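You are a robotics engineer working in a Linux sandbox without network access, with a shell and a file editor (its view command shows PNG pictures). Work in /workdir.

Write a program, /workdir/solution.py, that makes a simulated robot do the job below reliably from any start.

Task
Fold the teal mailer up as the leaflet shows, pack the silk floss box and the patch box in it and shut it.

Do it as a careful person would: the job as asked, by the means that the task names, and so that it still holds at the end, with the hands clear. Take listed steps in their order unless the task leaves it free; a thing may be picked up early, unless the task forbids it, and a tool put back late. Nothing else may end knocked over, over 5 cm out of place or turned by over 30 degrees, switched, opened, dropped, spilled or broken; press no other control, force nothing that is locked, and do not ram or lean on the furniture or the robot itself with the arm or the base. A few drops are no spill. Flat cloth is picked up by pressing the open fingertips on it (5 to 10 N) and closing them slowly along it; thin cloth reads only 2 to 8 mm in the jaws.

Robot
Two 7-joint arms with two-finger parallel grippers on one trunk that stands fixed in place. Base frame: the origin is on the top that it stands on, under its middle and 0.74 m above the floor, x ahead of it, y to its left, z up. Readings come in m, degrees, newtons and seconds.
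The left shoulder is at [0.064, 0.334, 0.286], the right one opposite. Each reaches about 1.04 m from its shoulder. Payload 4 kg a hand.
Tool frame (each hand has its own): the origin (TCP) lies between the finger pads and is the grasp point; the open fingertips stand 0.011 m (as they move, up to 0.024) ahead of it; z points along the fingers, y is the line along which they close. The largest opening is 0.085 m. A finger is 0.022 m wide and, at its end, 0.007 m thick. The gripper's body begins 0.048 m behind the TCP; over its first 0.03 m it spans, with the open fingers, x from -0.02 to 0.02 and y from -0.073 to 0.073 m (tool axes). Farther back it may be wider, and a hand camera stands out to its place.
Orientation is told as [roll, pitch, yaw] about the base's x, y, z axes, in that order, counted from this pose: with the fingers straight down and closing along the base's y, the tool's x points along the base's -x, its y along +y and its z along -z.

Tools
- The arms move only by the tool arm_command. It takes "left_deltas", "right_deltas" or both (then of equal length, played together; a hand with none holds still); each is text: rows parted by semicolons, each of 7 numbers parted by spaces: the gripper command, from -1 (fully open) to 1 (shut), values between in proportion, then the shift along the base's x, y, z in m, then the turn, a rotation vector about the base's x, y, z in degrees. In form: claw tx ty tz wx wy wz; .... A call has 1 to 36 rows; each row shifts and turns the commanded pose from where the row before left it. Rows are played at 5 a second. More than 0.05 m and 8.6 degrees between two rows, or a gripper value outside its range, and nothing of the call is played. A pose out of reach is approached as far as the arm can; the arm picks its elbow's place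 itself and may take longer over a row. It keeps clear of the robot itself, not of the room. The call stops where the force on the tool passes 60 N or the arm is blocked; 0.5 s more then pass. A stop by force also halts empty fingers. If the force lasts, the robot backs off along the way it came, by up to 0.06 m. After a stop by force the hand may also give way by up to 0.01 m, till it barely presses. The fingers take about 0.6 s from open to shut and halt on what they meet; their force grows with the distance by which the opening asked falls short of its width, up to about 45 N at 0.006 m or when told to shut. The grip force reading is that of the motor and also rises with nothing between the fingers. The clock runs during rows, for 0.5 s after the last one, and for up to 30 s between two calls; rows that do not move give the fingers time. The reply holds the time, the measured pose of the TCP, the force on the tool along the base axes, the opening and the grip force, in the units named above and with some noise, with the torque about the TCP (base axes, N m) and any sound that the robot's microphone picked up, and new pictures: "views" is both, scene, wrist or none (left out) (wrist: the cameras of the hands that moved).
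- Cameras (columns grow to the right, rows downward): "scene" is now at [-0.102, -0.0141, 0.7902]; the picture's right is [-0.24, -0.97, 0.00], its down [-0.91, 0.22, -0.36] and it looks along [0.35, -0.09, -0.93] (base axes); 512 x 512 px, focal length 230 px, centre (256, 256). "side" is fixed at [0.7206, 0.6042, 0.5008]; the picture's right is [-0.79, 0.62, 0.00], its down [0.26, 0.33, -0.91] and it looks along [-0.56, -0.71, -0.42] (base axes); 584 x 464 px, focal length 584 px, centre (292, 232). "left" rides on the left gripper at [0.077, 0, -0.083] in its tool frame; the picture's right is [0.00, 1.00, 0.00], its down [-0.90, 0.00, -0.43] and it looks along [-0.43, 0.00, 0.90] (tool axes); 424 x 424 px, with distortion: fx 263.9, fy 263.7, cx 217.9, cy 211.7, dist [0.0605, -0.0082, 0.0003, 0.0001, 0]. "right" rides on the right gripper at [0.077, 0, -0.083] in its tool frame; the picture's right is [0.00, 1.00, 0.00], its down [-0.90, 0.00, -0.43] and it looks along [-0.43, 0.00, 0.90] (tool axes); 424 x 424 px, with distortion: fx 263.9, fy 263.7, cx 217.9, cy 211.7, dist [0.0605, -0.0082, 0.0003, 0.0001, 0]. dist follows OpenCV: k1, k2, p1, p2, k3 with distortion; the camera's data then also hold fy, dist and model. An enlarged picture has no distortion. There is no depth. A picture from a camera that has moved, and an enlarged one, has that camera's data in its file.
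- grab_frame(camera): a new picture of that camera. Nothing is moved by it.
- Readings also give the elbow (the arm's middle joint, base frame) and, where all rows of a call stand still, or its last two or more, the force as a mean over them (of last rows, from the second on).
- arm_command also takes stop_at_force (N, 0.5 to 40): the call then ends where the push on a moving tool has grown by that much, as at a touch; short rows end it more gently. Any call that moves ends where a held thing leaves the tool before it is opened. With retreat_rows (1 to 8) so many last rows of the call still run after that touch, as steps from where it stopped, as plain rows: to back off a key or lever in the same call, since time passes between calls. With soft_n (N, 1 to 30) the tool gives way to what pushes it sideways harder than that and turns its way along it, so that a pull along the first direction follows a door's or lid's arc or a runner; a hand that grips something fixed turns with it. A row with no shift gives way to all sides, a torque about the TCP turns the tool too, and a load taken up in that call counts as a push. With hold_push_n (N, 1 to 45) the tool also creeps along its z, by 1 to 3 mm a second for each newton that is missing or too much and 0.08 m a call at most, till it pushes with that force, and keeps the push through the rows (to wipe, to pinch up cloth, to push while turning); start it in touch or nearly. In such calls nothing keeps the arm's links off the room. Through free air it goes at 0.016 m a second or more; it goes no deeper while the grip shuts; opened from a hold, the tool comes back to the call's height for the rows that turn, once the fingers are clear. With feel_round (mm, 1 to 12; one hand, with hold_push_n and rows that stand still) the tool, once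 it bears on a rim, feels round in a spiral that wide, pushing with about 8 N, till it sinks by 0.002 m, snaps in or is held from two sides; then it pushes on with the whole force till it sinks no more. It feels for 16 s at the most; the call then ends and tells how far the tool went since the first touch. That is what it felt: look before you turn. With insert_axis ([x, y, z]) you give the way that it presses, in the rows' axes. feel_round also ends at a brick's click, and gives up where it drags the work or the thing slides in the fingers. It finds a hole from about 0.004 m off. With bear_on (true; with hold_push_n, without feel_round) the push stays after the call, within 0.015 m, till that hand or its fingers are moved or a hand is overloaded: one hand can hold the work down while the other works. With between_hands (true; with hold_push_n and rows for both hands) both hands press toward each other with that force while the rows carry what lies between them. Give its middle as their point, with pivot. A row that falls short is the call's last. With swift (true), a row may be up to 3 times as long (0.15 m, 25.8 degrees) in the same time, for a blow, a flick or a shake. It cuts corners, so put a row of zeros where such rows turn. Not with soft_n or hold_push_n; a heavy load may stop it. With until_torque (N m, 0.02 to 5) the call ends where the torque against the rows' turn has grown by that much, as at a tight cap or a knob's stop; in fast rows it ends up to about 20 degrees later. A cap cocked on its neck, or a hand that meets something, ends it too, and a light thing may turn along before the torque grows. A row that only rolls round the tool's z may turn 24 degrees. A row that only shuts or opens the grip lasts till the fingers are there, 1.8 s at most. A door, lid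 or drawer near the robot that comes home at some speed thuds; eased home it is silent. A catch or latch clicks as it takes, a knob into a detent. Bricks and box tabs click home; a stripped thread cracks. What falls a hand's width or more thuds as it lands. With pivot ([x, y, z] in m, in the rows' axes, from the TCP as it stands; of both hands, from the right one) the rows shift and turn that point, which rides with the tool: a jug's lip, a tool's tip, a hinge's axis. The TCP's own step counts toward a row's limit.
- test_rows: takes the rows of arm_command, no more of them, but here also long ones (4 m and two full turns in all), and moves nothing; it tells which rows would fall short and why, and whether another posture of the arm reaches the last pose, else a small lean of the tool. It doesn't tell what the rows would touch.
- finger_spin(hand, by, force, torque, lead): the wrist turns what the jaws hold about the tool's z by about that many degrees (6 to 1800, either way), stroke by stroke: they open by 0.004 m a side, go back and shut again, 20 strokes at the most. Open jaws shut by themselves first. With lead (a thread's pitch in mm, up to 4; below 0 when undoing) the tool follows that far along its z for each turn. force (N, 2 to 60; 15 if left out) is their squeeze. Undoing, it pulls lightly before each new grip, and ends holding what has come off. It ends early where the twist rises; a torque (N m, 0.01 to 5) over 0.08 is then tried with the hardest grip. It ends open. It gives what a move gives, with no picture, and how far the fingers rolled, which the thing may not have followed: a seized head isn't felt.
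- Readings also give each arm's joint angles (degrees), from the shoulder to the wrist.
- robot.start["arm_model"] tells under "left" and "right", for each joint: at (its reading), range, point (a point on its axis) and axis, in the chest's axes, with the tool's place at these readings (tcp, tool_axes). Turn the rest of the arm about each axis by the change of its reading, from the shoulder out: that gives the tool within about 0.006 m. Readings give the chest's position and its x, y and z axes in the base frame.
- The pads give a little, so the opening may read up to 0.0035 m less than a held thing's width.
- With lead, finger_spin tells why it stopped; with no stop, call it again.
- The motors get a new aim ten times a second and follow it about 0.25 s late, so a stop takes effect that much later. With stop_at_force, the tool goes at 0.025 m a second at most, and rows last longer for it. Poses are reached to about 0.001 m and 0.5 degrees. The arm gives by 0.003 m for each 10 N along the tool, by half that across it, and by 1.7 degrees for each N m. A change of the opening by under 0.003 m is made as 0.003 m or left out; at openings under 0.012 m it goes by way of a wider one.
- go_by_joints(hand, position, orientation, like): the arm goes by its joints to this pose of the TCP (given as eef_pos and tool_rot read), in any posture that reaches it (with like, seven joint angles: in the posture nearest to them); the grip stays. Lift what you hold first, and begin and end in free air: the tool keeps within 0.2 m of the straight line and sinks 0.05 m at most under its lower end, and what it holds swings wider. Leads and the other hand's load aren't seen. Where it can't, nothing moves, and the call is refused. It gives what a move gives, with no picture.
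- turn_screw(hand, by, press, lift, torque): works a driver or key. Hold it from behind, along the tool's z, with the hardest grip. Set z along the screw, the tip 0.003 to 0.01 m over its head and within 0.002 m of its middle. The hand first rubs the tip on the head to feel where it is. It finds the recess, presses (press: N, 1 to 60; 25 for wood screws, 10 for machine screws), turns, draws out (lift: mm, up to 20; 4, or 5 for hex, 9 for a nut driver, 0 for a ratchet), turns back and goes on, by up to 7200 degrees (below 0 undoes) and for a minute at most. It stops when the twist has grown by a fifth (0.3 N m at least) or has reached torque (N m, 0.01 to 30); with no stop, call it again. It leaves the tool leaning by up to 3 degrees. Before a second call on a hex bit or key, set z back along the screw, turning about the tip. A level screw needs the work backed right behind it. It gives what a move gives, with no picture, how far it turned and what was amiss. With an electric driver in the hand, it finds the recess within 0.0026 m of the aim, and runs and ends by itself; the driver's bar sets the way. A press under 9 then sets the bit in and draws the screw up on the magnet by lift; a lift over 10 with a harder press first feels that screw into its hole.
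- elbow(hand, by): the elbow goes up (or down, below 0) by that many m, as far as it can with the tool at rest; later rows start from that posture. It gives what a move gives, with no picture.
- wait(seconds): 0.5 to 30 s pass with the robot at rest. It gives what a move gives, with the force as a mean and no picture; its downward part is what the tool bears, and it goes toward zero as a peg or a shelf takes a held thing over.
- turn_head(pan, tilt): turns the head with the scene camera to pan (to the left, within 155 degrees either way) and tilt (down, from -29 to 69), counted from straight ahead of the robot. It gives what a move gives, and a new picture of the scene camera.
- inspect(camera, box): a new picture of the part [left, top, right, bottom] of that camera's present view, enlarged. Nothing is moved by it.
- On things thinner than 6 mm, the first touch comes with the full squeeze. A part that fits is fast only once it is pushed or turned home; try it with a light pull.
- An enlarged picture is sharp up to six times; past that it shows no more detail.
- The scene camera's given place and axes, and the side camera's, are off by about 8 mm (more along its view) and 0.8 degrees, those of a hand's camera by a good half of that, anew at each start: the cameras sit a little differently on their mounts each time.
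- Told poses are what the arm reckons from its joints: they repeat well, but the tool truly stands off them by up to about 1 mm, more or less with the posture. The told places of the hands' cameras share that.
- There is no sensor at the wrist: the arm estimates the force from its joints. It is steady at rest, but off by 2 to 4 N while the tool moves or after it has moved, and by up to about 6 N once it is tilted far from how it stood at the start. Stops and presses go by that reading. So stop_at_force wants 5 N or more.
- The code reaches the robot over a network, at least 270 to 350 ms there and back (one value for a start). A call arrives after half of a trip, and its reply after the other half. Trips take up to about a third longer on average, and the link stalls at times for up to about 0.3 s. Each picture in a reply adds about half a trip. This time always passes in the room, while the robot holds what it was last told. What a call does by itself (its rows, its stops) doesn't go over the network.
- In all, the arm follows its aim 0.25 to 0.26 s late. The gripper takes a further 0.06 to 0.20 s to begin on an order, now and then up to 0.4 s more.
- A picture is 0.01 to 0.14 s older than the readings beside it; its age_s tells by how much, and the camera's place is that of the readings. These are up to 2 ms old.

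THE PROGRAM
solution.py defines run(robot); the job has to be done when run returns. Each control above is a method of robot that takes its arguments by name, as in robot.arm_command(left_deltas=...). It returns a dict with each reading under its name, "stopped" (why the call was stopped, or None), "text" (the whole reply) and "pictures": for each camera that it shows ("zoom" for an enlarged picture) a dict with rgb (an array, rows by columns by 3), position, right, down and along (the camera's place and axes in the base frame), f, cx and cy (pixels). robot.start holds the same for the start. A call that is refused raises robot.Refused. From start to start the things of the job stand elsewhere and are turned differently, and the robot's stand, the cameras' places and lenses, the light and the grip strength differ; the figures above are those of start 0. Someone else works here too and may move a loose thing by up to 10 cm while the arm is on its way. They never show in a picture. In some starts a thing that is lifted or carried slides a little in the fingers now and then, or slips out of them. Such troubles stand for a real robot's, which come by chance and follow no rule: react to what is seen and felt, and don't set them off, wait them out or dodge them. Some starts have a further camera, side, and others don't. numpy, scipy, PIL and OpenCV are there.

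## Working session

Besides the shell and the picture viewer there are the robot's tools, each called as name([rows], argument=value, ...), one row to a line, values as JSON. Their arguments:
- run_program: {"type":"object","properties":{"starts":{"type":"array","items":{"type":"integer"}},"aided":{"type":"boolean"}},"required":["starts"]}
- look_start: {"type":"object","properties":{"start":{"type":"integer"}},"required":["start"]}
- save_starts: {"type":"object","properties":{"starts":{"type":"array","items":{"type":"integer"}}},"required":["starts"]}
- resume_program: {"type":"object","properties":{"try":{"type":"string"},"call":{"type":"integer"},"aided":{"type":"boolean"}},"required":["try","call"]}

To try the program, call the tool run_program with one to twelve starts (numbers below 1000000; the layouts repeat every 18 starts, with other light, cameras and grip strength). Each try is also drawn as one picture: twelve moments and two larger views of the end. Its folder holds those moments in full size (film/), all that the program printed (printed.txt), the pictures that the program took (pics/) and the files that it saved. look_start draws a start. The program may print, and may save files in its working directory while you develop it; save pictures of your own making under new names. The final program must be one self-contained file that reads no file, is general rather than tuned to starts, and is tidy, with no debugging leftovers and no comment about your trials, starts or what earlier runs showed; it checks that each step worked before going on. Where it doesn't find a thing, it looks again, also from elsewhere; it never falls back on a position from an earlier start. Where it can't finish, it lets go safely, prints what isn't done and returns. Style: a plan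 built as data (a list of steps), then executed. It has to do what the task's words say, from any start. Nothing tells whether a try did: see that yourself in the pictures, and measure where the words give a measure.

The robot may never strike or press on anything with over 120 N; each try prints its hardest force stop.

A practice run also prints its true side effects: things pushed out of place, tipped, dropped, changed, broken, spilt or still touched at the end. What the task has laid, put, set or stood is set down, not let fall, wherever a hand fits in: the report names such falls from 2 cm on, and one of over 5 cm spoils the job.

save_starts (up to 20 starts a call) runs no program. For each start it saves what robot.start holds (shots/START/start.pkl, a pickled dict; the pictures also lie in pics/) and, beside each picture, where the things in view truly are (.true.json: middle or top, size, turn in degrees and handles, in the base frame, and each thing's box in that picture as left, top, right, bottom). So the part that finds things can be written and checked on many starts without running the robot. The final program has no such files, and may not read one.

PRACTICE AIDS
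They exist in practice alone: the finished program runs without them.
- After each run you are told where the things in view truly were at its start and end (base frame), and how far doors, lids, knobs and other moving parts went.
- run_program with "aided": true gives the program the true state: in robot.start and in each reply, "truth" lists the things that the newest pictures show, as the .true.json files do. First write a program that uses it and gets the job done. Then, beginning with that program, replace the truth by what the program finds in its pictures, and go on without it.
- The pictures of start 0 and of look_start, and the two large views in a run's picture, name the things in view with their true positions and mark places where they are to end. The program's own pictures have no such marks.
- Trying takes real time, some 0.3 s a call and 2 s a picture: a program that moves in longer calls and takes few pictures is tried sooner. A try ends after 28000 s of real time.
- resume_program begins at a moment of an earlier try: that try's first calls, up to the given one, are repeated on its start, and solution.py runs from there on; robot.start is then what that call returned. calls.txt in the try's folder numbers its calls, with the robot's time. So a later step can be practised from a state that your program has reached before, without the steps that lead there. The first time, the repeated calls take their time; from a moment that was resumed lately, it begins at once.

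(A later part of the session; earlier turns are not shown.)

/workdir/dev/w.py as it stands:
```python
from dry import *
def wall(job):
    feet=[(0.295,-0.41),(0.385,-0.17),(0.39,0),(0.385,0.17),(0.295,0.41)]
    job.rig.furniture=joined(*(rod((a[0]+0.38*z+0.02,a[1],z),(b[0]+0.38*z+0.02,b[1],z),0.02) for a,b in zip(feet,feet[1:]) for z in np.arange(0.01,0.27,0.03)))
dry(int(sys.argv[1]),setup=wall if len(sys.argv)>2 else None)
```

```bash
cd /workdir && cat src/g_front.py src/h_side.py src/i_lid.py src/k_shut.py
```

```text
# ---------------------------------------------------------------- the front wall and the ears

def front_flap(mailer, x):
    return Flap(mailer.at(x, -HALF_WIDTH), -mailer.y, 0.056)


def lift_front_wall(job):
    mailer, s = job.mailer, end_ahead(job.mailer)
    flick(job, "front", front_flap(mailer, s * 0.062),
          [mailer.at(s * along, y, CARD) for along, y in (
              (0.055, 0), (0.055, 0.015), (0.07, 0.028), (0.1, 0), (0.1, 0.015))])


def crease_front_wall(job):
    mailer = job.mailer
    crease_wall(job, "front",
                ((sweep_path(flap, mailer.folds["front"], aside, 30),
                  [mailer.at(s * x, y, CARD) for y in (0.02, 0.028)])
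                 for x in (0.085, 0.105, 0.135, 0.16) for s in SIDES
                 for flap in [front_flap(mailer, s * 0.035)] for aside in asides(flap)[:3]),
                [mailer.folded({"front": angle}) for angle in (60, 90, 120, 150)])


def finger_points(R, gap=0.0, fingers=SIDES):
    """Points along the edges of the fingers, from the point between their tips."""
    backs = np.arange(0, 0.05, 0.004)
    thick = np.interp(backs, (0, 0.017, 0.03, 0.05), (PAD_THICKNESS, 0.007, 0.014, 0.031))
    return np.array([R @ [i * PAD_WIDTH / 2, j * (gap / 2 + out), -back] for i in SIDES
                     for j in fingers for back, out in [(0, 0), *zip(backs, thick)]])


def ear_path(mailer, name, first, last):
    """The shut fingertips push an ear round, till it nearly lies against its wall.

    On the way the hand's attitude goes from `first` to `last`."""
    wall_side, s = 1 if name[0] == "back ear" else -1, name[1]
    path = []
    for t in np.linspace(mailer.folds[name], 170, 15):
        R = turn(turn_between(first, last) * np.clip(t / 110, 0, 1)) @ first
        fingers = finger_points(R) + 0.014 * R[:, 2]
        now = mailer.folded({name: t})
        _, upward, inward = now.placings[name][0].T
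        lead = (fingers[fingers @ upward * wall_side < 0.013] @ inward).max()
        touch = now.on(name, s * (EAR_X + 0.03), wall_side * (HALF_WIDTH + 0.03), -CARD / 2)
        path.append(tip_at(touch - lead * inward + 0.014 * R[:, 2], R))
    behind = shifted(path[0], 0.008 * wall_side * mailer.y)
    return [shifted(behind, 0.03 * s * mailer.x + 0.05 * UP),
            shifted(behind, 0.03 * s * mailer.x), behind] + path


def fold_ear(job, name):
    mailer, s = job.mailer, name[1]
    spots = far_end_spots(mailer, s, (0.11, 0.125))

    def toward(slant):
        return s * cos(slant) * mailer.x - sin(slant) * mailer.y

    if name[0] == "front ear":
        turns = [[attitude(toward(camera), amount * toward(60))] * 2
                 for amount in (0, 12) for camera in (0, 90)]
    else:
        turns = [(attitude(toward(10), 45 * toward(slant)), attitude(toward(80), 22 * toward(70)))
                 for slant in (30, 42, 54)]
    options = ((ear_path(mailer, name, first, last), spots) for first, last in turns)
    with holding(job, options, [mailer]) as (side, path):
        job.rig.move(side, path[:10], 0.015)
        job.rig.move(side, path[10:], 0.008)
        dbg(job,'peak',side) #DBG
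        job.rig.move(side, path[-2:8:-1], 0.015)
        job.rig.withdraw(side, 0.01 * s * mailer.x + 0.06 * UP)
        wall = PANELS[name].parent
        job.expect({name: 86, wall: min(mailer.folds[wall], 75)})


# ---------------------------------------------------------------- the side walls

LID_PARTS = ("lid", "tuck", ("wing", 1), ("wing", -1))


def side_folds(s, outer, top, inner):
    return {("outer", s): outer, ("top", s): top, ("inner", s): inner}


def lift_inner_wall(job, s):
    mailer, y = job.mailer, -0.022
    flick(job, ("inner", s),
          Flap(mailer.at(s * (INNER_X - TOP / 2), y), s * mailer.x, INNER + TOP / 2),
          [mailer.at(s * x, y, CARD) for x in (0.12, 0.11, 0.10)])


def holding_far_end(job, s, paths, distances):
    mailer, spots = job.mailer, far_end_spots(job.mailer, s, distances)
    return holding(job, ((path, spots) for path in paths),
                   [mailer, mailer.folded(side_folds(s, 90, 50, 40))], mailer.spheres(LID_PARTS))


def strip_path(mailer, s, y, aside):
    """The shut fingertips raise the side wall, take it again lower down and wipe over its top.

    Under load they only ever slide toward the free edge; the other way they would stick."""
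    flap = Flap(mailer.at(s * HALF_LENGTH, y), s * mailer.x, WALL)
    path = []
    for outer, give, depth in ((0, 0, 0.013), (4, 12, 0.022), (25, 14, 0.019), (45, 14, 0.015),
                               (62, 14, 0.012), (76, 14, 0.009), (55, 8, 0.011), (28, 0, 0.012)):
        folds = side_folds(s, outer, mailer.folds["top", s] + give / 2, mailer.folds["inner", s] + give)
        edge = mailer.folded(folds).on(("inner", s), s * (INNER_X + INNER), y, -CARD / 2)
        path.append(bearing_pose(flap, np.array([(edge - flap.crease) @ flap.outward, edge[2]]),
                                 sum(folds.values()), depth, 30, aside))
    return from_outside(flap, path) + [
        flap_pose(flap, x - HALF_LENGTH, z, lean, aside) for x, z, lean in (
            (0.170, 0.042, 30), (0.138, 0.042, 30), (0.120, 0.057, 25), (0.100, 0.066, 10),
            (0.083, 0.069, 0), (0.074, 0.067, 0), (0.067, 0.062, 0), (0.063, 0.055, 0))]


def crease_strip(job, s):
    """Crease the strip on top of a side wall; else the inner wall's crease would take all the bend."""
    rig, mailer = job.rig, job.mailer
    paths = (strip_path(mailer, s, y, -aside * mailer.y)
             for aside in (10, 18, 26) for y in (-0.01, -0.02))
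    with holding_far_end(job, s, paths, (0.055, 0.045)) as (side, path):
        rig.move(side, path[:-4], 0.012)
        rig.move(side, path[-4:], 0.005)
        rig.wait(15)
        dbg(job,'held',side) #DBG
        rig.move(side, [path[-4], shifted(path[-6], 0.02 * s * mailer.x)], 0.012)
        job.expect(side_folds(s, 50, 55, 28))


def astride(mailer, s, aside, x, z, gap, lean=0):
    """The hand astride a side wall, with the tip of its outer finger at (x, z)."""
    R = turn(cross(UP, s * mailer.x) * lean) @ attitude(-mailer.y, -aside * mailer.y)
    return standing(mailer.at(s * (x - gap / 2 * cos(lean)), 0, z), R, gap)


def roll_path(mailer, s, aside):
    """The inner finger wipes the inner wall over and down while the outer one backs the wall."""
    return [astride(mailer, s, aside, *place) for place in (
        (0.185, 0.10, 0.045, 20), (0.18, 0.045, 0.045, 20), (0.125, 0.047, 0.045, 20),
        (0.088, 0.045, 0.045, 20), (0.087, 0.03, 0.037, 10), (0.087, 0.005, 0.032),
        (0.086, 0.007, 0.016), (RIM_X, 0.008, 0))]


def roll_side_wall(job, s):
    """Roll the inner wall over the ears and push its tab into the floor."""
    rig, mailer = job.rig, job.mailer
    paths = (roll_path(mailer, s, aside) for aside in (16, 22, 12))
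    with holding_far_end(job, s, paths, (0.11, 0.125)) as (side, path):
        rig.move(side, path[:2], 0.012)
        rig.move(side, path[2:] + path[-1:] * 2, 0.005)
        dbg(job,'squeezed',side) #DBG
        squeezed = rig.measured(side)
        rig.move(side, [squeezed._replace(gap=0.0125)] * 5)
        rig.withdraw(side, LEVEL, 0.03)
        rig.withdraw(side, 0.07 * UP)
        on_top = standing(flat(tip_of(squeezed)) - 0.0015 * s * mailer.x + RIM_Z * UP, squeezed.R)
        rig.move(side, [shifted(on_top, 0.015 * UP)] * 3)
        rig.move(side, [shifted(on_top, -0.008 * UP)] * 2, 0.004)
        dbg(job,'pressed',side) #DBG
        rig.withdraw(side, 0.04 * UP)
        job.expect({(name, s): 90 for name in ("outer", "top", "inner", "front ear", "back ear")})


# ---------------------------------------------------------------- wings, tuck flap and lid

def wing_path(mailer, s, first, last):
    """The shut fingertips push a wing round till it lies against the lid, which gives a little."""
    path = []
    sweep = [(t, 9 * cos(t) - 6 * (t > 150)) for t in np.linspace(mailer.folds["wing", s], 172, 15)]
    for t, lid in sweep + [(174, -17)]:
        R = turn(turn_between(first, last) * np.clip(t / 110, 0, 1)) @ first
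        now = mailer.folded({("wing", s): t, "lid": lid + mailer.folds["lid"]})
        inward, fingers = now.placings["wing", s][0][:, 2], finger_points(R)
        lead = (fingers[fingers @ R[:, 2] > -0.022] @ inward).max()
        path.append(tip_at(now.on(("wing", s), s * 0.107, 0.152, -CARD / 2) - lead * inward, R))
    behind = shifted(path[0], 0.022 * mailer.y)
    return [shifted(behind, 0.06 * UP), behind] + path


def fold_wing(job, s):
    rig, mailer = job.rig, job.mailer

    def toward(slant):
        return s * cos(slant) * mailer.x - sin(slant) * mailer.y

    options = ((wing_path(mailer, s, attitude(toward(0), lean * toward(20)),
                          attitude(toward(90), 38 * toward(slant))), rim_spots(mailer, -s))
               for lean in (8, 18) for slant in (80, 65))
    with holding(job, options, [mailer]) as (side, path):
        rig.move(side, path[:12], 0.012)
        rig.move(side, path[12:], 0.006)
        rig.wait(4)
        dbg(job,'held',side) #DBG
        rig.move(side, path[-2:7:-1], 0.012)
        rig.withdraw(side, 0.015 * s * mailer.x + 0.06 * UP)
        job.expect({("wing", s): 95})


def lid_states(mailer, lid, tuck, count=9):
    """The mailer on its way to these folds of lid and tuck flap."""
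    return [mailer.folded({"lid": a, "tuck": b}) for a, b in
            np.linspace((mailer.folds["lid"], mailer.folds["tuck"]), (lid, tuck), count)]


def crease_tuck(job):
    """Crease the tuck flap, and with it lean the lid back so that a hand fits into the mailer."""
    rig, mailer = job.rig, job.mailer
    states = lid_states(mailer, -76, 115)
    rest = mailer.folded({"lid": -38, "tuck": 58})

    def path_for(facing, slant):
        grip = partial(pinch_pose, name="tuck", x=0, y=TUCK_END - 0.022, facing=facing, slant=slant)
        around = grip(mailer, gap=0.05)
        return [backed_off(around, 0.05), around] + [grip(state, gap=0) for state in states + [rest]]

    options = ((path_for(facing, slant), rim_spots(mailer, end_ahead(mailer)))
               for slant in (0, 12, -12) for facing in SIDES)
    with holding(job, options, states) as (side, path):
        rig.move(side, path[:2] + path[1:2] * 2)
        rig.move(side, path[2:-1], 0.008)
        dbg(job,'peak',side) #DBG
        rig.wait(5)
        rig.move(side, path[-1:], 0.008)
        rig.withdraw(side, LEVEL, 0.04)
        rig.withdraw(side, -0.05 * path[-1].R[:, 2])
        job.mailer = rest


# ---------------------------------------------------------------- shutting the lid

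STRADDLE = 0.037        # opening of a hand that has one finger on the lid and one on the tuck flap


def tucking_path(mailer, camera):
    """The front finger steers the tuck flap behind the front wall; the other one bears on the lid."""
    stages = [(mailer.folds["lid"], mailer.folds["tuck"])]
    stages += [stage for stage in ((-15, 78), (15, 92), (40, 109), (50, 116), (66, 115))
               if stage[0] > stages[0][0] + 5 or stage[0] > 45]
    path = []
    for lid, tuck in np.vstack([np.linspace(a, b, 5) for a, b in zip(stages, stages[1:])]):
        now = mailer.folded({"lid": lid, "tuck": tuck})
        R = attitude(camera, -max(0, lid + tuck / 2 - 90) * mailer.y)
        inward, ahead = now.placings["tuck"][0][:, 2], -np.sign(R[:, 1] @ mailer.y)
        touch = now.on("tuck", 0, TUCK_END - 0.021, -CARD / 2)
        path.append(tip_at(touch - abs(R[:, 1] @ inward) * PAD_THICKNESS / 2 * inward, R, STRADDLE,
                           y=ahead * (STRADDLE + PAD_THICKNESS) / 2))
    behind = shifted(path[0], -0.02 * mailer.placings["tuck"][0][:, 2])
    return [shifted(behind, 0.05 * UP), behind] + path + [shifted(path[-1], -0.014 * mailer.y)]


def shut_lid(job):
    """The holding hand leans out of the lid's way and leaves once the tuck flap is in."""
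    rig, mailer = job.rig, job.mailer
    far = end_ahead(mailer) * mailer.x
    holder = "left" if far[1] > 0 else "right"
    side, spot = OTHER[holder], mailer.at(0, -0.012, RIM_Z) + (RIM_X + 0.0015) * far
    hold = max((poking(spot, attitude(facing * mailer.y, 42 * far)) for facing in SIDES),
               key=rig.arms[holder].slack)
    path = max((tucking_path(mailer, facing * far) for facing in SIDES),
               key=lambda path: min(map(rig.arms[side].slack, path)))
    if not (rig.fits(holder, [hold], room=-0.01, alone=True) and can_follow(rig, side, path)):
        raise NoRoom("the hands cannot both reach the mailer")
    hold_down(job, holder, hold)
    rig.travel(side, path[0], job.things())
    rig.move(side, path[1:], 0.008)
    dbg(job,'tucked',side) #DBG
    job.expect({"lid": 90, "tuck": 90})
    rig.withdraw(holder, 0.012 * UP)
    rig.withdraw(holder, 0.03 * UP + 0.03 * far)
    on_lid = max(tip_of(path[-1], y=s * STRADDLE / 2)[2] for s in SIDES)
    rig.move(side, [shifted(path[-1], (RIM_Z - 0.006 - on_lid) * UP)], 0.004)
    rig.wait(10)
    rig.withdraw(side, 0.06 * UP)
```

```bash
cd /workdir && cat src/j_pack.py src/l_job.py src/m_plan.py; cat dev/spy.py
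```

```text
# ---------------------------------------------------------------- the two boxes

GRIP_HEIGHT = 0.005         # of the fingertips over the underside of a box that they hold
OPEN_FOR_BOX = 0.078
WORK_WIDTH = 0.31           # the folding takes up the table so far to either side


def grips(box, leans):
    """Ways to take a box by its sides, near one end: the pose, and the way to that end."""
    length, width, height = box.size
    for lean, end, facing in itertools.product(leans, SIDES, SIDES):
        along = end * box.axes[:, 0]
        spot = box.middle + (0.5 * length - 0.028) * along + (GRIP_HEIGHT - height / 2) * UP
        yield standing(spot, attitude(facing * along, lean * along), width), along


def carried(pose, box, place):
    """The pose in which a hand that took a box in this pose has it at a place."""
    spin = place.axes @ box.axes.T
    return Pose(place.middle + spin @ (pose.p - box.middle), spin @ pose.R, pose.gap)


def held(box, grip, pose):
    """Where a box that was taken in the pose `grip` is with the hand in another pose."""
    spin = pose.R @ grip.R.T
    return Box(pose.p + spin @ (box.middle - grip.p), spin @ box.axes, box.size)


def packing_path(mailer, box, grip, along, way, support):
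    """Lower a box into the mailer as far as the walls let the fingers in.

    It is tipped so that its free end comes down on the support, at that height."""
    length, width, height = box.size
    level = turn((azimuth_of(way * mailer.x) - azimuth_of(along)) * UP)
    for tilt in range(15):
        axes = turn(cross(way * mailer.x, UP) * tilt) @ level @ box.axes
        rise = support + 0.001 + length / 2 * sin(tilt) + height / 2 * cos(tilt)
        pose = carried(grip, box, box._replace(middle=mailer.at(0, 0.0005, rise), axes=axes))
        fingers = tip_of(pose) + finger_points(pose.R, width + 0.008) - mailer.middle
        short = RIM_Z - fingers[abs(fingers @ mailer.y) > HALF_WIDTH - 0.002, 2].min()
        if short <= 0:
            break
    return [shifted(pose, (max(short, 0) + up) * UP - ahead * mailer.y)
            for up, ahead in ((0.17, 0.03), (0.08, 0.02), (0.045, 0.005), (0, 0))]


def packing_options(mailer, box, support):
    for grip, along in grips(box, (12, 0, -12)):
        yield grip, (packing_path(mailer, box, grip, along, way, support) for way in SIDES)


def table_options(box, spots):
    def paths(grip, spot):
        for spin in (0, 45, -45, 90, -90, 135, -135, 180):
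            place = box._replace(middle=spot + box.size[2] / 2 * UP, axes=turn(spin * UP) @ box.axes)
            yield [shifted(carried(grip, box, place), up * UP) for up in (0.08, 0.02, 0.0005)]

    for spot in spots:
        for grip, _ in grips(box, (0, -12, 12, -22, 22, -32, 32, 42)):
            yield grip, paths(grip, spot)


def find_carry(job, name, options):
    """The first grip and path to set a box down that one hand can do: (hand, grip, path), or None."""
    rig, box = job.rig, job.boxes[name]
    others, flaps = job.things(without=name), job.mailer.spheres(LID_PARTS[1:])
    for grip, paths in options:
        reach = [shifted(grip, up * UP)._replace(gap=OPEN_FOR_BOX) for up in (0, 0.08)]
        sides = [side for side in HANDS if rig.fits(side, reach, others, room=0.006, alone=True)]
        for path, side in itertools.product(paths if sides else (), sides):
            if (rig.fits(side, path, room=0.012, alone=True)
                    and rig.fits(side, path, flaps, room=0.003, alone=True)):
                return side, grip, path
    return None


def reach_for(job, name, options):
    """Bring a hand over a box, which is looked at again from there: (hand, grip, path), or None."""
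    rig = job.rig
    for _ in range(4):
        box = job.boxes[name]
        found = find_carry(job, name, options(box))
        if not found:
            return None
        side, grip, path = found
        above = shifted(grip, 0.08 * UP)._replace(gap=OPEN_FOR_BOX)
        rig.make_room(side, [above, grip] + path, job.things())
        rig.go(side, above, job.things())
        job.look_closely(name, side)
        seen = job.boxes[name]
        spin = wrap(2 * (azimuth_of(seen.axes[:, 0]) - azimuth_of(box.axes[:, 0]))) / 2
        if norm(seen.middle - box.middle) < 0.01 and abs(spin) < 8:
            job.boxes[name] = seen._replace(axes=turn(spin * UP) @ box.axes)
            return side, carried(grip, box, job.boxes[name]), path
    raise Failure(f"the {name} does not stay where it is seen")


def carry(job, name, side, grip, path):
    """Take a box, check that it is held, and set it down at the end of a path."""
    rig, box, others = job.rig, job.boxes[name], job.things(without=name)
    print('box',name,side,grip.R[:,2].round(2),path[-1].R[:,2].round(2),tip_of(path[-1])) #DBG
    squeeze = [pose._replace(gap=grip.gap - 0.007) for pose in (grip, shifted(grip, 0.08 * UP), *path)]

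    def move_holding(poses, step):
        rig.move(side, poses, step)
        if abs(rig.measured(side).gap - grip.gap + 0.001) > 0.0035:
            raise Failure(f"the {name} is not in the hand")

    job.unsure.add(name)
    rig.move(side, [pose._replace(gap=OPEN_FOR_BOX) for pose in squeeze[1::-1]], 0.02)
    move_holding(squeeze[:1] * 4, 0.02)
    rig.arms[side].take(box_spheres(box), grip)
    move_holding(squeeze[1:2], 0.02)
    rig.go(side, squeeze[2], others)
    slip = job.look_at_held(name, side, held(box, grip, rig.measured(side)))
    if norm(slip) > 0.012:
        rig.go(side, squeeze[1], others)
        raise Failure(f"the {name} sits badly in the hand")
    place = held(box, grip, path[-1])
    down = [shifted(pose, -flat(slip[0] * place.axes[:, 0])) for pose in squeeze[2:]]
    move_holding(down[1:-1], 0.02)
    rig.move(side, down[-1:], 0.008)
    dbg(job,'down',side) #DBG
    rig.arms[side].take(joined(), grip)
    loose = [pose._replace(gap=grip.gap + 0.008) for pose in reversed(down)]
    rig.move(side, loose[:1] * 2 + loose, 0.02)
    job.boxes[name] = place._replace(axes=turn(azimuth_of(place.axes[:, 0]) * UP))


def set_aside(job, name, spots):
    """Set a box down at the first of these spots that is free."""
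    corners = np.vstack(list(job.mailer.outlines().values()))
    taken = joined(job.things(without=name), np.c_[corners, np.full(len(corners), 0.01)])
    spots = [spot for spot in spots if is_on_table(job.table, spot, 0.07)
             and clearance(np.array([[*spot, 0.075]]), taken) > 0]
    found = reach_for(job, name, partial(table_options, spots=spots))
    if not found:
        raise Failure(f"no hand can move the {name}")
    carry(job, name, *found)


def is_out_of_the_way(job, name):
    return abs(box_spheres(job.boxes[name])[:, 1]).min() > WORK_WIDTH


def clear_away(job, name):
    side = np.sign(job.boxes[name].middle[1])
    set_aside(job, name, [np.array([0.18, s * y, 0]) for y in (0.56, 0.48, 0.68, 0.39)
                          for s in (side, -side)])


def is_packed(job, name):
    return name in job.packed


def pack(job, name):
    """Put a box in the mailer; if no upright hand can take it, it is first brought nearer."""
    found = reach_for(job, name, partial(packing_options, job.mailer, support=job.fill_level()))
    if found:
        carry(job, name, *found)
    else:
        y = job.mailer.middle[1]
        set_aside(job, name, [np.array([0.2, y - np.sign(y) * by, 0]) for by in (0.22, 0.3, -0.22)])


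# ---------------------------------------------------------------- keeping track of the work

class Job:
    """The robot, and what it knows of the table, the mailer and the boxes."""

    def __init__(self, robot):
        self.rig = Rig(robot)
        self.eyes = Eyes(self.rig)
        self.table, self.mailer, self.boxes = None, None, {}
        self.unsure = set()         # boxes that were handled since they were last seen
        self.packed = set()         # boxes that were last seen in the mailer

    def things(self, without=None):
        return joined(*([self.mailer.spheres()] if self.mailer else []),
                      *(box_spheres(box) for name, box in self.boxes.items() if name != without))

    def fill_level(self, without=None):
        return CARD + sum(BOX_SIZES[name][2] for name in self.packed - {without})

    def expect(self, folds):
        self.mailer = self.mailer.folded(folds)

    def send_hands(self, where):
        for side in sorted(HANDS, key=lambda side: -self.rig.arms[side].pose.p[2]):
            self.rig.go(side, getattr(self.rig.arms[side], where), self.things())

    def mailer_views(self, cameras=CAMERAS):
        corners = np.vstack(list(self.mailer.outlines().values()))
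        around = np.vstack([corners + 0.03 * way for way in (X, -X, Y, -Y, UP)])
        return [self.eyes.snapshot(camera, around) for camera in cameras]

    def search_views(self):
        """Ever more pictures of the table, from ever more places."""
        yield [self.eyes.snapshot(camera) for camera in CAMERAS]
        for where in ("parked", "watching"):
            self.send_hands(where)
            yield [self.eyes.snapshot(camera) for camera in CAMERAS]
        for side, arm in self.rig.arms.items():
            for x, y in ((0.3, 0.55), (0.12, 0.7)):
                eye = np.array([x, arm.sign * y, 0.36])
                self.rig.go(side, looking(eye, [0.13, arm.sign * 0.45, 0], X), self.things())
                yield [self.eyes.snapshot(side)]

    def find_blank(self):
        for views in itertools.islice(self.search_views(), 3):
            self.mailer = find_place(views[:1], search_mailer(views[0], Mailer(0.15 * X, 0)))
            if self.mailer:
                return views
        raise Failure("the mailer is nowhere to be seen")

    def calibration_views(self):
        """The blank, seen by each hand from two sides with the camera turned far round."""
        rig, views, target = self.rig, [], self.mailer.at(*BALANCE)
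        for side, arm in rig.arms.items():
            for x, y, z, roll in ((0.30, -0.12, 0.34, -110), (0.24, 0.04, 0.38, 110)):
                eye = np.array([x, 0.7 * target[1] + arm.sign * y, z])
                poses = (looking(eye, target, heading(arm.sign * (45 + share * roll)))
                         for share in (1, 0.8, 0.6, 0.4))
                for pose in poses:
                    if rig.fits(side, [pose], room=0.03, alone=True):
                        rig.go(side, pose, self.things())
                        views += self.mailer_views([side])
                        break
            rig.go(side, arm.watching, self.things())
        return views + self.mailer_views()

    def survey(self):
        """Find table, blank and boxes, and learn from the blank how the cameras truly sit."""
        for side, arm in self.rig.arms.items():
            x, y, z = arm.pose.p
            self.rig.move(side, [arm.pose._replace(p=np.array([min(x, 0.32), y, max(z, 0.33)]))])
        self.send_hands("parked")
        overviews = self.find_blank()
        self.note_table(overviews[0])
        self.mailer, self.eyes.errors = calibrate(self.calibration_views(), self.mailer)
        overviews = [corrected(view, self.eyes.errors[view.camera]) for view in overviews]
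        self.note_table(overviews[0])
        for name in BOX_SIZES:
            self.find_box(name, overviews)

    def note_table(self, view):
        self.table = find_table(view)
        self.rig.furniture = joined(UNSEEN, self.table.furniture)

    def seek_mailer(self):
        """Look over the whole table for a mailer that is not where it was expected."""
        view = self.eyes.snapshot("scene")
        guess = search_mailer(view, self.mailer)
        self.mailer = find_place([view], guess, self.boxes.values()) or self.mailer

    def look(self):
        """Bring the hands away and see where the mailer stands and how it is folded."""
        for _ in range(4):
            self.send_hands("watching")
            views, guess = self.mailer_views(), self.mailer
            self.mailer = track_mailer(views, guess, self.boxes.values()) or guess
            if self.mailer is guess:
                self.seek_mailer()
            elif self.mailer.is_at(guess, 0.07):
                break
        else:
            raise Failure("the mailer is not to be seen standing on the table")
        for name in sorted(self.unsure):
            self.find_box(name, views)

    def confirm_mailer(self):
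        """Just before it is touched, see that the mailer still is where the hands expect it."""
        aside = max(HANDS, key=lambda side: norm(self.rig.arms[side].pose.p - self.mailer.middle))
        seen = find_place(self.mailer_views(["scene", aside]), self.mailer, self.boxes.values(), 0.7)
        if not (seen and seen.is_at(self.mailer, 0.007)):
            self.seek_mailer()
            raise Failure("the mailer has been moved")

    def find_box(self, name, views):
        for views in itertools.chain([views], self.search_views()):
            box = spot_box(name, views, self.mailer, self.fill_level(without=name))
            if box:
                self.boxes[name] = box
                self.unsure.discard(name)
                self.packed.discard(name)
                if self.mailer.holds(box.middle):
                    self.packed.add(name)
                return
        raise Failure(f"the {name} is nowhere to be seen")

    def look_at_held(self, name, side, expected):
        """How far a box is from where it was taken in the fingers, along its own axes."""
        seen, overlap = fit_box(name, [self.eyes.snapshot(side)], expected, [0, 2, 4])
        return (seen.middle - expected.middle) @ expected.axes if overlap > 0.7 else LEVEL

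    def look_closely(self, name, side):
        self.unsure.add(name)
        self.find_box(name, [self.eyes.snapshot(side)])


# ---------------------------------------------------------------- the plan

# A step is tried till it is seen to be done; before each try the mailer is brought to a place.
Step = namedtuple("Step", "what action is_done places tries", defaults=((), 6))


def folded_to(least, *creases):
    """A check that these creases together are folded at least so far."""
    return lambda job: sum(job.mailer.folds[name] for name in creases) >= least


def ear_steps(s):
    return [Step(f"fold a {ear} in", partial(fold_ear, name=(ear, s)), folded_to(75, (ear, s)),
                 SIDE_PLACES[s]) for ear in ("back ear", "front ear")]


def side_wall_steps(s):
    """An ear that was pushed out again would jam the side wall, so the ears come first."""
    outer, top, inner = side_folds(s, 0, 0, 0)
    places = SIDE_PLACES[s]
    return [
        *ear_steps(s),
        Step("stand the front wall straight", right_front_wall, folded_to(82, "front"), places),
        Step("stand the back wall straight", right_back_wall, folded_to(84, "back"), places),
        Step("lift an inner wall", partial(lift_inner_wall, s=s), folded_to(11, top, inner), places),
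        Step("raise a side wall", partial(crease_strip, s=s), folded_to(105, outer, top, inner), places),
        Step("roll a side wall in and lock it", partial(roll_side_wall, s=s),
             folded_to(255, outer, top, inner), places)]


def choose_side(job):
    """The work can be done in two mirror images; take the one that has room and is nearer."""
    blank = job.mailer
    return min(SIDES, key=lambda s: (
        not back_wall_has_room(job, BLANK_PLACES[s]),
        distance_left(complex(*blank.at(*BALANCE)[:2]), blank.yaw, BLANK_PLACES[s])))


def make_plan(s):
    """The steps, in the leaflet's order."""
    either_side = [place for pair in zip(SIDE_PLACES[s], SIDE_PLACES[-s]) for place in pair]
    return [
        *(Step(f"clear the {name} out of the way", partial(clear_away, name=name),
               partial(is_out_of_the_way, name=name)) for name in BOX_SIZES),
        Step("slide the blank within reach of both hands", partial(push_once, goal=BLANK_PLACES[s]),
             lambda job: back_wall_has_room(job, job.mailer), tries=24),
        Step("lift the tuck flap", lift_tuck, folded_to(12, "tuck")),
        Step("swing the lid up", swing_lid_up, folded_to(40, "back")),
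        Step("crease the back wall", crease_back_wall, folded_to(76, "back")),
        Step("lift the front wall", lift_front_wall, folded_to(12, "front"), either_side),
        Step("crease the front wall", crease_front_wall, folded_to(72, "front"), either_side),
        *ear_steps(s), *ear_steps(-s), *side_wall_steps(-s), *side_wall_steps(s),
        *(Step("fold a wing of the lid in", partial(fold_wing, s=t), folded_to(88, ("wing", t)),
               SIDE_PLACES[t]) for t in (s, -s)),
        Step("crease the tuck flap", crease_tuck, folded_to(45, "tuck"), LID_PLACES[-s]),
        *(Step(f"pack the {name}", partial(pack, name=name), partial(is_packed, name=name),
               LID_PLACES[-s]) for name in BOX_SIZES),
        Step("shut the lid", shut_lid, folded_to(86, "lid"), LID_PLACES[-s])]


def carry_out(job, step):
    """Try a step till it is done.

    After a failed try the mailer is placed more exactly, or elsewhere if the hands lacked room."""
    places = sorted(step.places, key=lambda place: not job.mailer.is_at(place, 0.016))
    for attempt in range(step.tries):
        if step.is_done(job):
            return
        print('==',step.what,job.robot.n) #DBG
        try:
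            if places:
                bring_to(job, places[0], 0.008 if attempt else 0.016)
            step.action(job)
        except (Failure, job.rig.robot.Refused) as trouble:
            print(f"trouble with the step '{step.what}': {trouble}")
            if isinstance(trouble, NoRoom):
                places = places[1:] + places[:1]
            job.rig.let_go()
        job.look()
        dbg(job,'done') #DBG
    if not step.is_done(job):
        raise Failure(f"it did not work in {step.tries} tries")


def run(robot):
    job, undone = Job(robot), ["find the mailer and the boxes"]
    try:
        job.survey()
        plan = make_plan(choose_side(job))
        plan = choose(job, plan) #DBG
        for index, step in enumerate(plan):
            undone = [later.what for later in plan[index:]]
            carry_out(job, step)
        print("the mailer is folded, packed and shut")
    except (Failure, robot.Refused) as trouble:
        job.rig.let_go()
        print(f"stopped: {trouble}; not done: {', '.join(undone)}")
import builtins
np.set_printoptions(precision=4, suppress=True, linewidth=200)
_log=open('log.txt','w')
def print(*a): builtins.print(*a,file=_log,flush=True)
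TRUE={'front wall':'front','back wall':'back','lid':'lid','tuck flap':'tuck'}
for _s,_n in((1,'right'),(-1,'left')):
    for _a,_b in(('front ear','front ear'),('back ear','back ear'),('outer wall','outer'),('wall top','top'),('inner wall','inner'),('lid wing','wing')): TRUE[_n+' '+_a]=(_b,_s)
def short(k): return k if isinstance(k,str) else ''.join(w[0] for w in k[0].split())+'+-'[k[1]<0]
class Spy:
    """wraps the robot: keeps the truth, logs odd replies"""
    def __init__(s,robot):
        s._r=robot; s.T={}; s.start=robot.start; s.Refused=robot.Refused; s.seen={}; s.n=0; s.time=0; s.take(robot.start); s.cams=dict(robot.start.get('pictures') or {})
    def take(s,r):
        s.time=r.get('time',s.time)
        for x in r.get('truth') or []: 
            k=x['name'].replace('teal mailer ','')
            if k=='mailer leaflet' and k in s.T and norm(np.subtract(x['centre'],s.T[k]['centre']))>0.002: print('LEAFLET MOVED',s.n,x['centre'])
            s.T[k]=x; s.seen[k]=s.n
    def __getattr__(s,k):
        f=getattr(s._r,k)
        def g(**kw):
            r=f(**kw); s.n+=1; s.take(r)
            if k=='grab_frame': s.cams.update(r['pictures'])
            if k in('arm_command','go_by_joints'):
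                ex=[l[:170] for l in r['text'].split('\n') if l and not l.startswith(('left_','right_','time','chest','head')) and 'joints allow' not in l and 'as was asked' not in l]
                if ex: print('   !',s.n,ex)
                for h in HANDS:
                    if h+'_deltas' in kw and h+'_elbow' in r and s.time:
                        a=Arm(s.start,h); R=Rotation.from_euler("xyz",r[h+"_tool_rot"],degrees=True).as_matrix()@POINTING_DOWN
                        po=a.posture(np.array(r[h+'_eef_pos']),R[:,2]); d=norm(po.elbow-r[h+'_elbow'])
                        if d>ELB[0] and type(s._r).__name__!='Mock': print('   ELBOW',s.n,h,round(d,3),po.elbow.round(2),np.round(r[h+'_elbow'],2),np.round(r[h+'_joint angles']),np.round(r[h+'_eef_pos'],2),R[:,2].round(2),'roll %.0f slack %.0f'%(a.roll(Pose(np.array(r[h+'_eef_pos']),R,0)),po.slack))
            return r
        return g
    def mailer(s):
        m=s.T['teal mailer']
        return Mailer(m['centre'],m['yaw'],{v:s.T[k]['now'] for k,v in TRUE.items() if k in s.T})
    def text(s):
        m=s.T['teal mailer']
        return ' '.join('%s=%.0f%s'%(short(v),s.T[k]['now'],'?'*(s.seen[k]<s.n)) for k,v in TRUE.items() if k in s.T and abs(s.T[k]['now'])>1.5)+' | %s %.0f %s'%(m['centre'],m['yaw'],m['tilt'] or '')
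    def zoom(s,cam,p,size=0.3):
        if cam not in s.cams: s.grab_frame(camera=cam)
        c=s.cams[cam]
        d=np.array(p)-c['position']; z=d@c['along']; u=c['cx']+c['f']*(d@c['right'])/z; v=c['cy']+c['f']*(d@c['down'])/z; r=c['f']*size/2/z
        H,W=c['rgb'].shape[:2]
        return s.inspect(camera=cam,box=[int(max(0,u-r)),int(max(0,v-r)),int(min(W,u+r)),int(min(H,v+r))])
def dbg(job,tag,side=None):
    r=job.rig; e=''
    if side and PEEK[0]=='hand': job.robot.inspect(camera=side,box=[62,100,372,410])
    elif side and PEEK[0]: job.robot.zoom(PEEK[0],job.mailer.at(*PEEK[1]),PEEK[2])
    if side: e='lag %s gap %.4f'%((job.mailer.axes.T@(r.measured(side).p-r.arms[side].pose.p)*1e3).round(1),r.reading[side+'_finger_gap'])
    print('[%d %.0fs] %s:'%(job.robot.n,job.robot.time,tag),(job.robot.text() if job.robot.T else '') if side else seen_text(job.mailer)+' '+diff(job.mailer),e)
ELB=[0.07]
PEEK=[None,(0,0.03,0.04),0.4]
import pickle,time
SPY=[None]; COUNT=[0]; USE=['truth']; RANGE=[None,None,None,None,{}]
def dump(kind,views,**k):
    pickle.dump(dict(kind=kind,views=[tuple(v._replace(rgb=cv2.imencode('.png',v.rgb)[1])) for v in views],T=dict(SPY[0].T),seen={n:SPY[0].n-v for n,v in SPY[0].seen.items()},n=SPY[0].n,**k),open('d%03d_%s.pkl'%(COUNT[0],kind),'wb')); COUNT[0]+=1
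def raw(m): return (m.middle,m.yaw,m.folds)
def true_mailer(guess=None,age=4):
    s=SPY[0]; m=s.mailer()
    return Mailer(m.middle,m.yaw,{**(guess.folds if guess else {}),**{v:s.T[k]['now'] for k,v in TRUE.items() if k in s.T and s.seen[k]>s.n-age}})
def true_box(n,age=4):
    s=SPY[0]
    return Box(np.array(s.T[n]['centre']),turn(s.T[n]['yaw']*UP),BOX_SIZES[n]) if n in s.T and s.seen[n]>s.n-age else None
SEE={k:globals().get(k) for k in('find_place','calibrate','track_mailer','spot_box','fit_box')}
def diff(m):
    s=SPY[0]
    if 'teal mailer' not in s.T: return ''
    t=s.mailer(); return 'err %s %.1f %s'%(((m.middle-t.middle)[:2]*1e3).round(1),wrap(m.yaw-t.yaw),' '.join('%s%+.0f'%(short(v),m.folds[v]-t.folds[v]) for k,v in TRUE.items() if k in s.T and s.seen[k]>s.n-4 and abs(m.folds[v]-t.folds[v])>5.5))
def seen_text(m): return ' '.join('%s=%.0f'%(short(k),v) for k,v in m.folds.items() if abs(v)>4)+' | %s %.0f'%(m.middle[:2].round(3),m.yaw)
def calibrate(views,m):
    dump('cal',views,guess=raw(m)); m,err=SEE['calibrate'](views,m); print('cal',len(views),diff(m),*[np.r_[(e[:3]*1000).round(1),e[3:].round(2)] for e in err.values()]); pickle.dump(err,open('err.pkl','wb')); return m,err
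def track_mailer(views,g,boxes):
    dump('track',views,guess=raw(g),boxes=[tuple(b) for b in boxes]); m=SEE['track_mailer'](views,g,boxes)
    if not m: print('LOST',COUNT[0]-1)
    return m
def fit_box(name,views,g,free,*a):
    b,o=SEE['fit_box'](name,views,g,free,*a)
    if not a:
        dump('held',views,name=name,box=tuple(g)); t=SPY[0].T.get(name)
        print('   held',COUNT[0]-1,((b.middle-g.middle)@g.axes*1e3).round(1),turn_between(np.eye(3),g.axes.T@b.axes).round(),round(o,2),'true',t and (((t['centre']-g.middle)@g.axes*1e3).round(1),t['tilt'],round(np.degrees(np.arccos(g.axes[2,2])))))
    return b,o
def find_place(views,g,boxes=(),*a):
    m=SEE['find_place'](views,g,boxes,*a)
    if not (m and m.is_at(g,0.004)): dump('place',views,guess=raw(g),boxes=[tuple(b) for b in boxes]); print('PLACE',COUNT[0]-1,g.middle[:2],round(g.yaw),m and (m.middle[:2],round(m.yaw),diff(m)))
    return m
def spot_box(name,views,m,support):
    dump('box',views,name=name,guess=raw(m),support=support); b=SEE['spot_box'](name,views,m,support); t=SPY[0].T.get(name)
    print('   box',COUNT[0]-1,name[0],len(views),b and (b.middle.round(3),t and (((b.middle-t['centre'])*1e3).round(1),round(wrap(2*(azimuth_of(b.axes[:,0])-t['yaw']))/2,1),t['tilt'])))
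    return b
_Job=Job
class Job(_Job):
    def __init__(s,robot):
        s.robot=SPY[0]=Spy(robot); _Job.__init__(s,s.robot)
    def survey(s):
        if RANGE[0] is None: _Job.survey(s); pickle.dump(tuple(s.table),open('table.pkl','wb')); return dbg(s,'surveyed')
        s.eyes.errors.update(RANGE[4]); s.mailer=true_mailer(Mailer(LEVEL,0,RANGE[3]),99); s.look(); s.note_table(s.eyes.snapshot('scene'))
        for n in BOX_SIZES: s.find_box(n,[s.eyes.snapshot('scene')])
def choose(job,plan):
    if RANGE[2]: plan=make_plan(RANGE[2])
    return plan[RANGE[0]:RANGE[1]]
BOXED={'back':90,'tuck':25,'front':90,**{(e,s):90 for e in('front ear','back ear','outer','top','inner') for s in SIDES}}
LEANED={**BOXED,'lid':-38,'tuck':58,('wing',1):100,('wing',-1):100}
```

```bash
cd /workdir && cat dev/ed.py dev/all.sh; cat dev/dry.py; grep -n "ELBOW\|RAISED" runs/085_start2/log.txt | cut -c1-220 | head -30; sed -n 70,82p runs/085_start2/calls.txt | cut -c1-150
```

```text
def sub(p,*pairs):
    s=open(p).read()
    for a,b in zip(pairs[::2],pairs[1::2]):
        assert a in s,(p,a)
        s=s.replace(a,b)
    open(p,'w').write(s)
def between(p,a,b,new):
    s=open(p).read(); i=s.index(a); j=s.index(b,i) if b else len(s)
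    open(p,'w').write(s[:i]+new+s[j:])
export OMP_NUM_THREADS=1 OPENBLAS_NUM_THREADS=1
for n in "$@"; do echo $n; done | xargs -P2 -I{} sh -c 'timeout 900 python3 -u dev/w.py {} > v/dry{}.txt 2>&1'
for n in "$@"; do echo "--- $n pushes $(grep -c ^PUSH v/dry$n.txt) draws $(grep -c ^draw v/dry$n.txt) last: $(grep '^==' v/dry$n.txt | tail -1)"; grep -i 'trouble\|TIGHT\|Error\|Fail' v/dry$n.txt | cut -c1-140 | head -8; done
import sys,time; sys.path.insert(0,'.'); sys.path.insert(0,'dev')
import solution as S, builtins
from solution import *
print=S.print=builtins.print
from mock import Mock,audit
Mock.elbow=lambda s,**k: dict(s.r)
Rig.follow=lambda s,side,route: s.move(side,route,0.048)
Mock.wait=lambda s,seconds: dict(s.r)
class Dry(S._Job):
    def __init__(s,n,mailer=None):
        s.m=Mock(n); s.robot=S.SPY[0]=Spy(s.m); s.rig=Rig(s.robot); s.unsure=set(); s.packed=set(); s.note_table(view_of('scene',s.m.start['pictures']['scene'],joined(POST[POST[:,2]<0.5],*(a.spheres(a.pose) for a in s.rig.arms.values())))); s.mailer=mailer or s.robot.mailer(); s.report=audit(s,s.m,vars(S))
        s.boxes={n:true_box(n,99) for n in BOX_SIZES if true_box(n,99)}
    def look(s): s.send_hands('watching'); s.packed={n for n,b in s.boxes.items() if s.mailer.holds(b.middle) and s.mailer.folds['tuck']>40}
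    def look_at_held(s,*a): return LEVEL
    def confirm_mailer(s): pass
    def look_closely(s,name,side): s.m.width=s.boxes[name].size[1]-0.001
S.dbg=lambda *a:None
def dry(n=9,first=None,last=None,s=None,mailer=None,setup=None):
    job=Dry(n,mailer)
    if setup: setup(job)
    job.look()
    for step in make_plan(s or choose_side(job))[first:last]:
        t=time.time(); carry_out(job,step); job.m.width=0; print('   %.1fs'%(time.time()-t),job.report())
    return job
2:   ELBOW 11 left 0.127 [0.2  0.15 0.64] [0.3  0.21 0.61] [ 28.  41. -49.  71.   5.  92.  -5.] [ 0.24 -0.07  0.28] [-0.46  0.07 -0.89] roll 17 slack 22
3:   RAISED left [0.1973 0.1482 0.6397] [0.2029, 0.154, 0.64]
4:   ELBOW 14 left 0.085 [0.18 0.17 0.65] [0.12 0.11 0.64] [  77.   32.   40.   78.  -32.  100. -145.] [ 0.22 -0.06  0.29] [-0.43  0.07 -0.9 ] roll -160 slack 24
5:   RAISED left [0.1797 0.1662 0.6545] [0.1739, 0.1621, 0.655]
6:   ELBOW 18 right 0.17 [ 0.19 -0.18  0.66] [ 0.08 -0.05  0.6 ] [ -98.  -40. -115.   78.  -38.  111.   50.] [0.24 0.01 0.29] [-0.45 -0.13 -0.88] roll -20 slack 21
7:   RAISED right [ 0.1866 -0.1792  0.6576] [0.1341, -0.1271, 0.647]
8:   ELBOW 21 right 0.183 [ 0.17 -0.2   0.67] [ 0.06 -0.06  0.61] [ -93.  -39. -110.   84.  -36.  109. -124.] [ 0.22 -0.01  0.29] [-0.44 -0.13 -0.89] roll 156 slack 24
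9:   RAISED right [ 0.1705 -0.1964  0.6692] [0.1331, -0.1622, 0.6649]
15:   ELBOW 28 right 0.076 [ 0.12 -0.17  0.67] [ 0.05 -0.14  0.66] [ -93.  -26. -150.  138.    7.   46.   30.] [ 0.16 -0.24  0.11] [ 0.02 -0.53 -0.85] roll -9 slack 7
16:   RAISED right [ 0.122  -0.1708  0.6703] [0.073, -0.15, 0.666]
19:   ELBOW 31 right 0.084 [ 0.15 -0.07  0.6 ] [ 0.08 -0.04  0.59] [ -97.  -43. -155.  140.    0.   27.   33.] [ 0.16 -0.25  0.03] [ 0.03 -0.53 -0.85] roll 1 slack 4
20:   ELBOW 32 right 0.084 [ 0.15 -0.07  0.6 ] [ 0.08 -0.04  0.59] [ -97.  -43. -155.  141.    0.   27.   33.] [ 0.16 -0.25  0.03] [ 0.03 -0.53 -0.85] roll 1 slack 4
21:   ELBOW 33 right 0.079 [ 0.12 -0.17  0.67] [ 0.05 -0.14  0.66] [ -91.  -26. -149.  138.    7.   46.   30.] [ 0.16 -0.25  0.11] [ 0.03 -0.53 -0.85] roll -9 slack 6
22:   ELBOW 34 right 0.151 [ 0.22 -0.38  0.67] [ 0.28 -0.25  0.64] [-163.  -33. -127.  137.   11.   29.   70.] [ 0.2  -0.53  0.11] [-0.36 -0.39 -0.85] roll -24 slack 7
23:   RAISED right [ 0.2247 -0.384   0.6692] [0.261, -0.2872, 0.6531]
25:   ELBOW 37 right 0.137 [ 0.3  -0.41  0.62] [ 0.34 -0.28  0.59] [-173.  -42. -139.  139.   17.   17.   58.] [ 0.21 -0.53  0.05] [-0.36 -0.39 -0.85] roll -6 slack 5
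26:   ELBOW 38 right 0.14 [ 0.32 -0.41  0.61] [ 0.36 -0.28  0.57] [-174.  -46. -141.  139.   16.   13.   57.] [ 0.21 -0.53  0.03] [-0.36 -0.39 -0.85] roll 0 slack 5
28:   ELBOW 39 right 0.132 [ 0.22 -0.38  0.67] [ 0.27 -0.26  0.64] [-166.  -31. -132.  136.   17.   30.   63.] [ 0.21 -0.53  0.11] [-0.36 -0.38 -0.85] roll -25 slack 7
40:   ELBOW 70 right 0.084 [ 0.21 -0.15  0.63] [ 0.15 -0.09  0.62] [-114.  -36. -153.  112.  -26.   38.   55.] [ 0.32 -0.01  0.06] [-0. -0. -1.] roll -28 slack 22
41:   RAISED right [ 0.2089 -0.1471  0.6342] [0.164, -0.1089, 0.629]
42:   ELBOW 74 right 0.092 [ 0.21 -0.03  0.54] [0.13 0.01 0.52] [-105.  -55. -152.   78.  -28.   54.   74.] [0.32 0.18 0.02] [-0. -0. -1.] roll -52 slack 37
43:   ELBOW 75 right 0.094 [ 0.21 -0.05  0.57] [ 0.12 -0.01  0.55] [-104.  -51. -150.   77.  -27.   59.   73.] [0.32 0.17 0.07] [-0. -0. -1.] roll -52 slack 42
45:   ELBOW 76 right 0.106 [ 0.06 -0.33  0.71] [-0.01 -0.41  0.69] [-123.   15.  -92.  105.   16.   76.   26.] [ 0.27 -0.54  0.31] [-0.  0. -1.] roll -45 slack 38
46:   RAISED right [ 0.0569 -0.3271  0.7066] [0.012, -0.382, 0.701]
53:   ELBOW 92 right 0.085 [ 0.06 -0.08  0.62] [-0.02 -0.08  0.61] [ -76.  -39. -154.  118.   22.   29.   12.] [0.2  0.03 0.06] [ 0.44 -0.07 -0.9 ] roll 14 slack 26
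54:   RAISED right [ 0.0617 -0.0783  0.623 ] [0.003, -0.0777, 0.6181]
55:   ELBOW 96 right 0.074 [ 0.06 -0.06  0.61] [-0.01 -0.06  0.6 ] [ -79.  -42. -159.  119.   29.   26.    4.] [0.2  0.03 0.03] [ 0.44 -0.07 -0.9 ] roll 19 slack 23
56:   ELBOW 97 right 0.078 [ 0.06 -0.05  0.6 ] [-0.02 -0.05  0.59] [ -78.  -43. -158.  120.   29.   24.    3.] [0.2  0.03 0.03] [ 0.44 -0.07 -0.9 ] roll 22 slack 22
58:   ELBOW 102 right 0.074 [ 0.06 -0.08  0.63] [-0.01 -0.08  0.62] [ -78.  -37. -157.  118.   25.   31.   10.] [0.2  0.03 0.07] [ 0.43 -0.07 -0.9 ] roll 12 slack 27
62:   ELBOW 112 right 0.181 [ 0.25 -0.25  0.65] [ 0.19 -0.09  0.6 ] [-122.  -40. -124.  136.  -71.   61.  -11.] [ 0.26 -0.11  0.07] [-0.18  0.38 -0.91] roll 30 slack 8
70 188.8 s arm_command
71 190.2 s elbow
72 190.7 s inspect
73 191.2 s inspect
74 197.3 s arm_command
75 198.9 s arm_command
76 204.8 s arm_command
77 206.2 s elbow
78 209.7 s arm_command
79 212.4 s arm_command
80 212.8 s inspect
81 213.4 s inspect
82 213.9 s inspect
```

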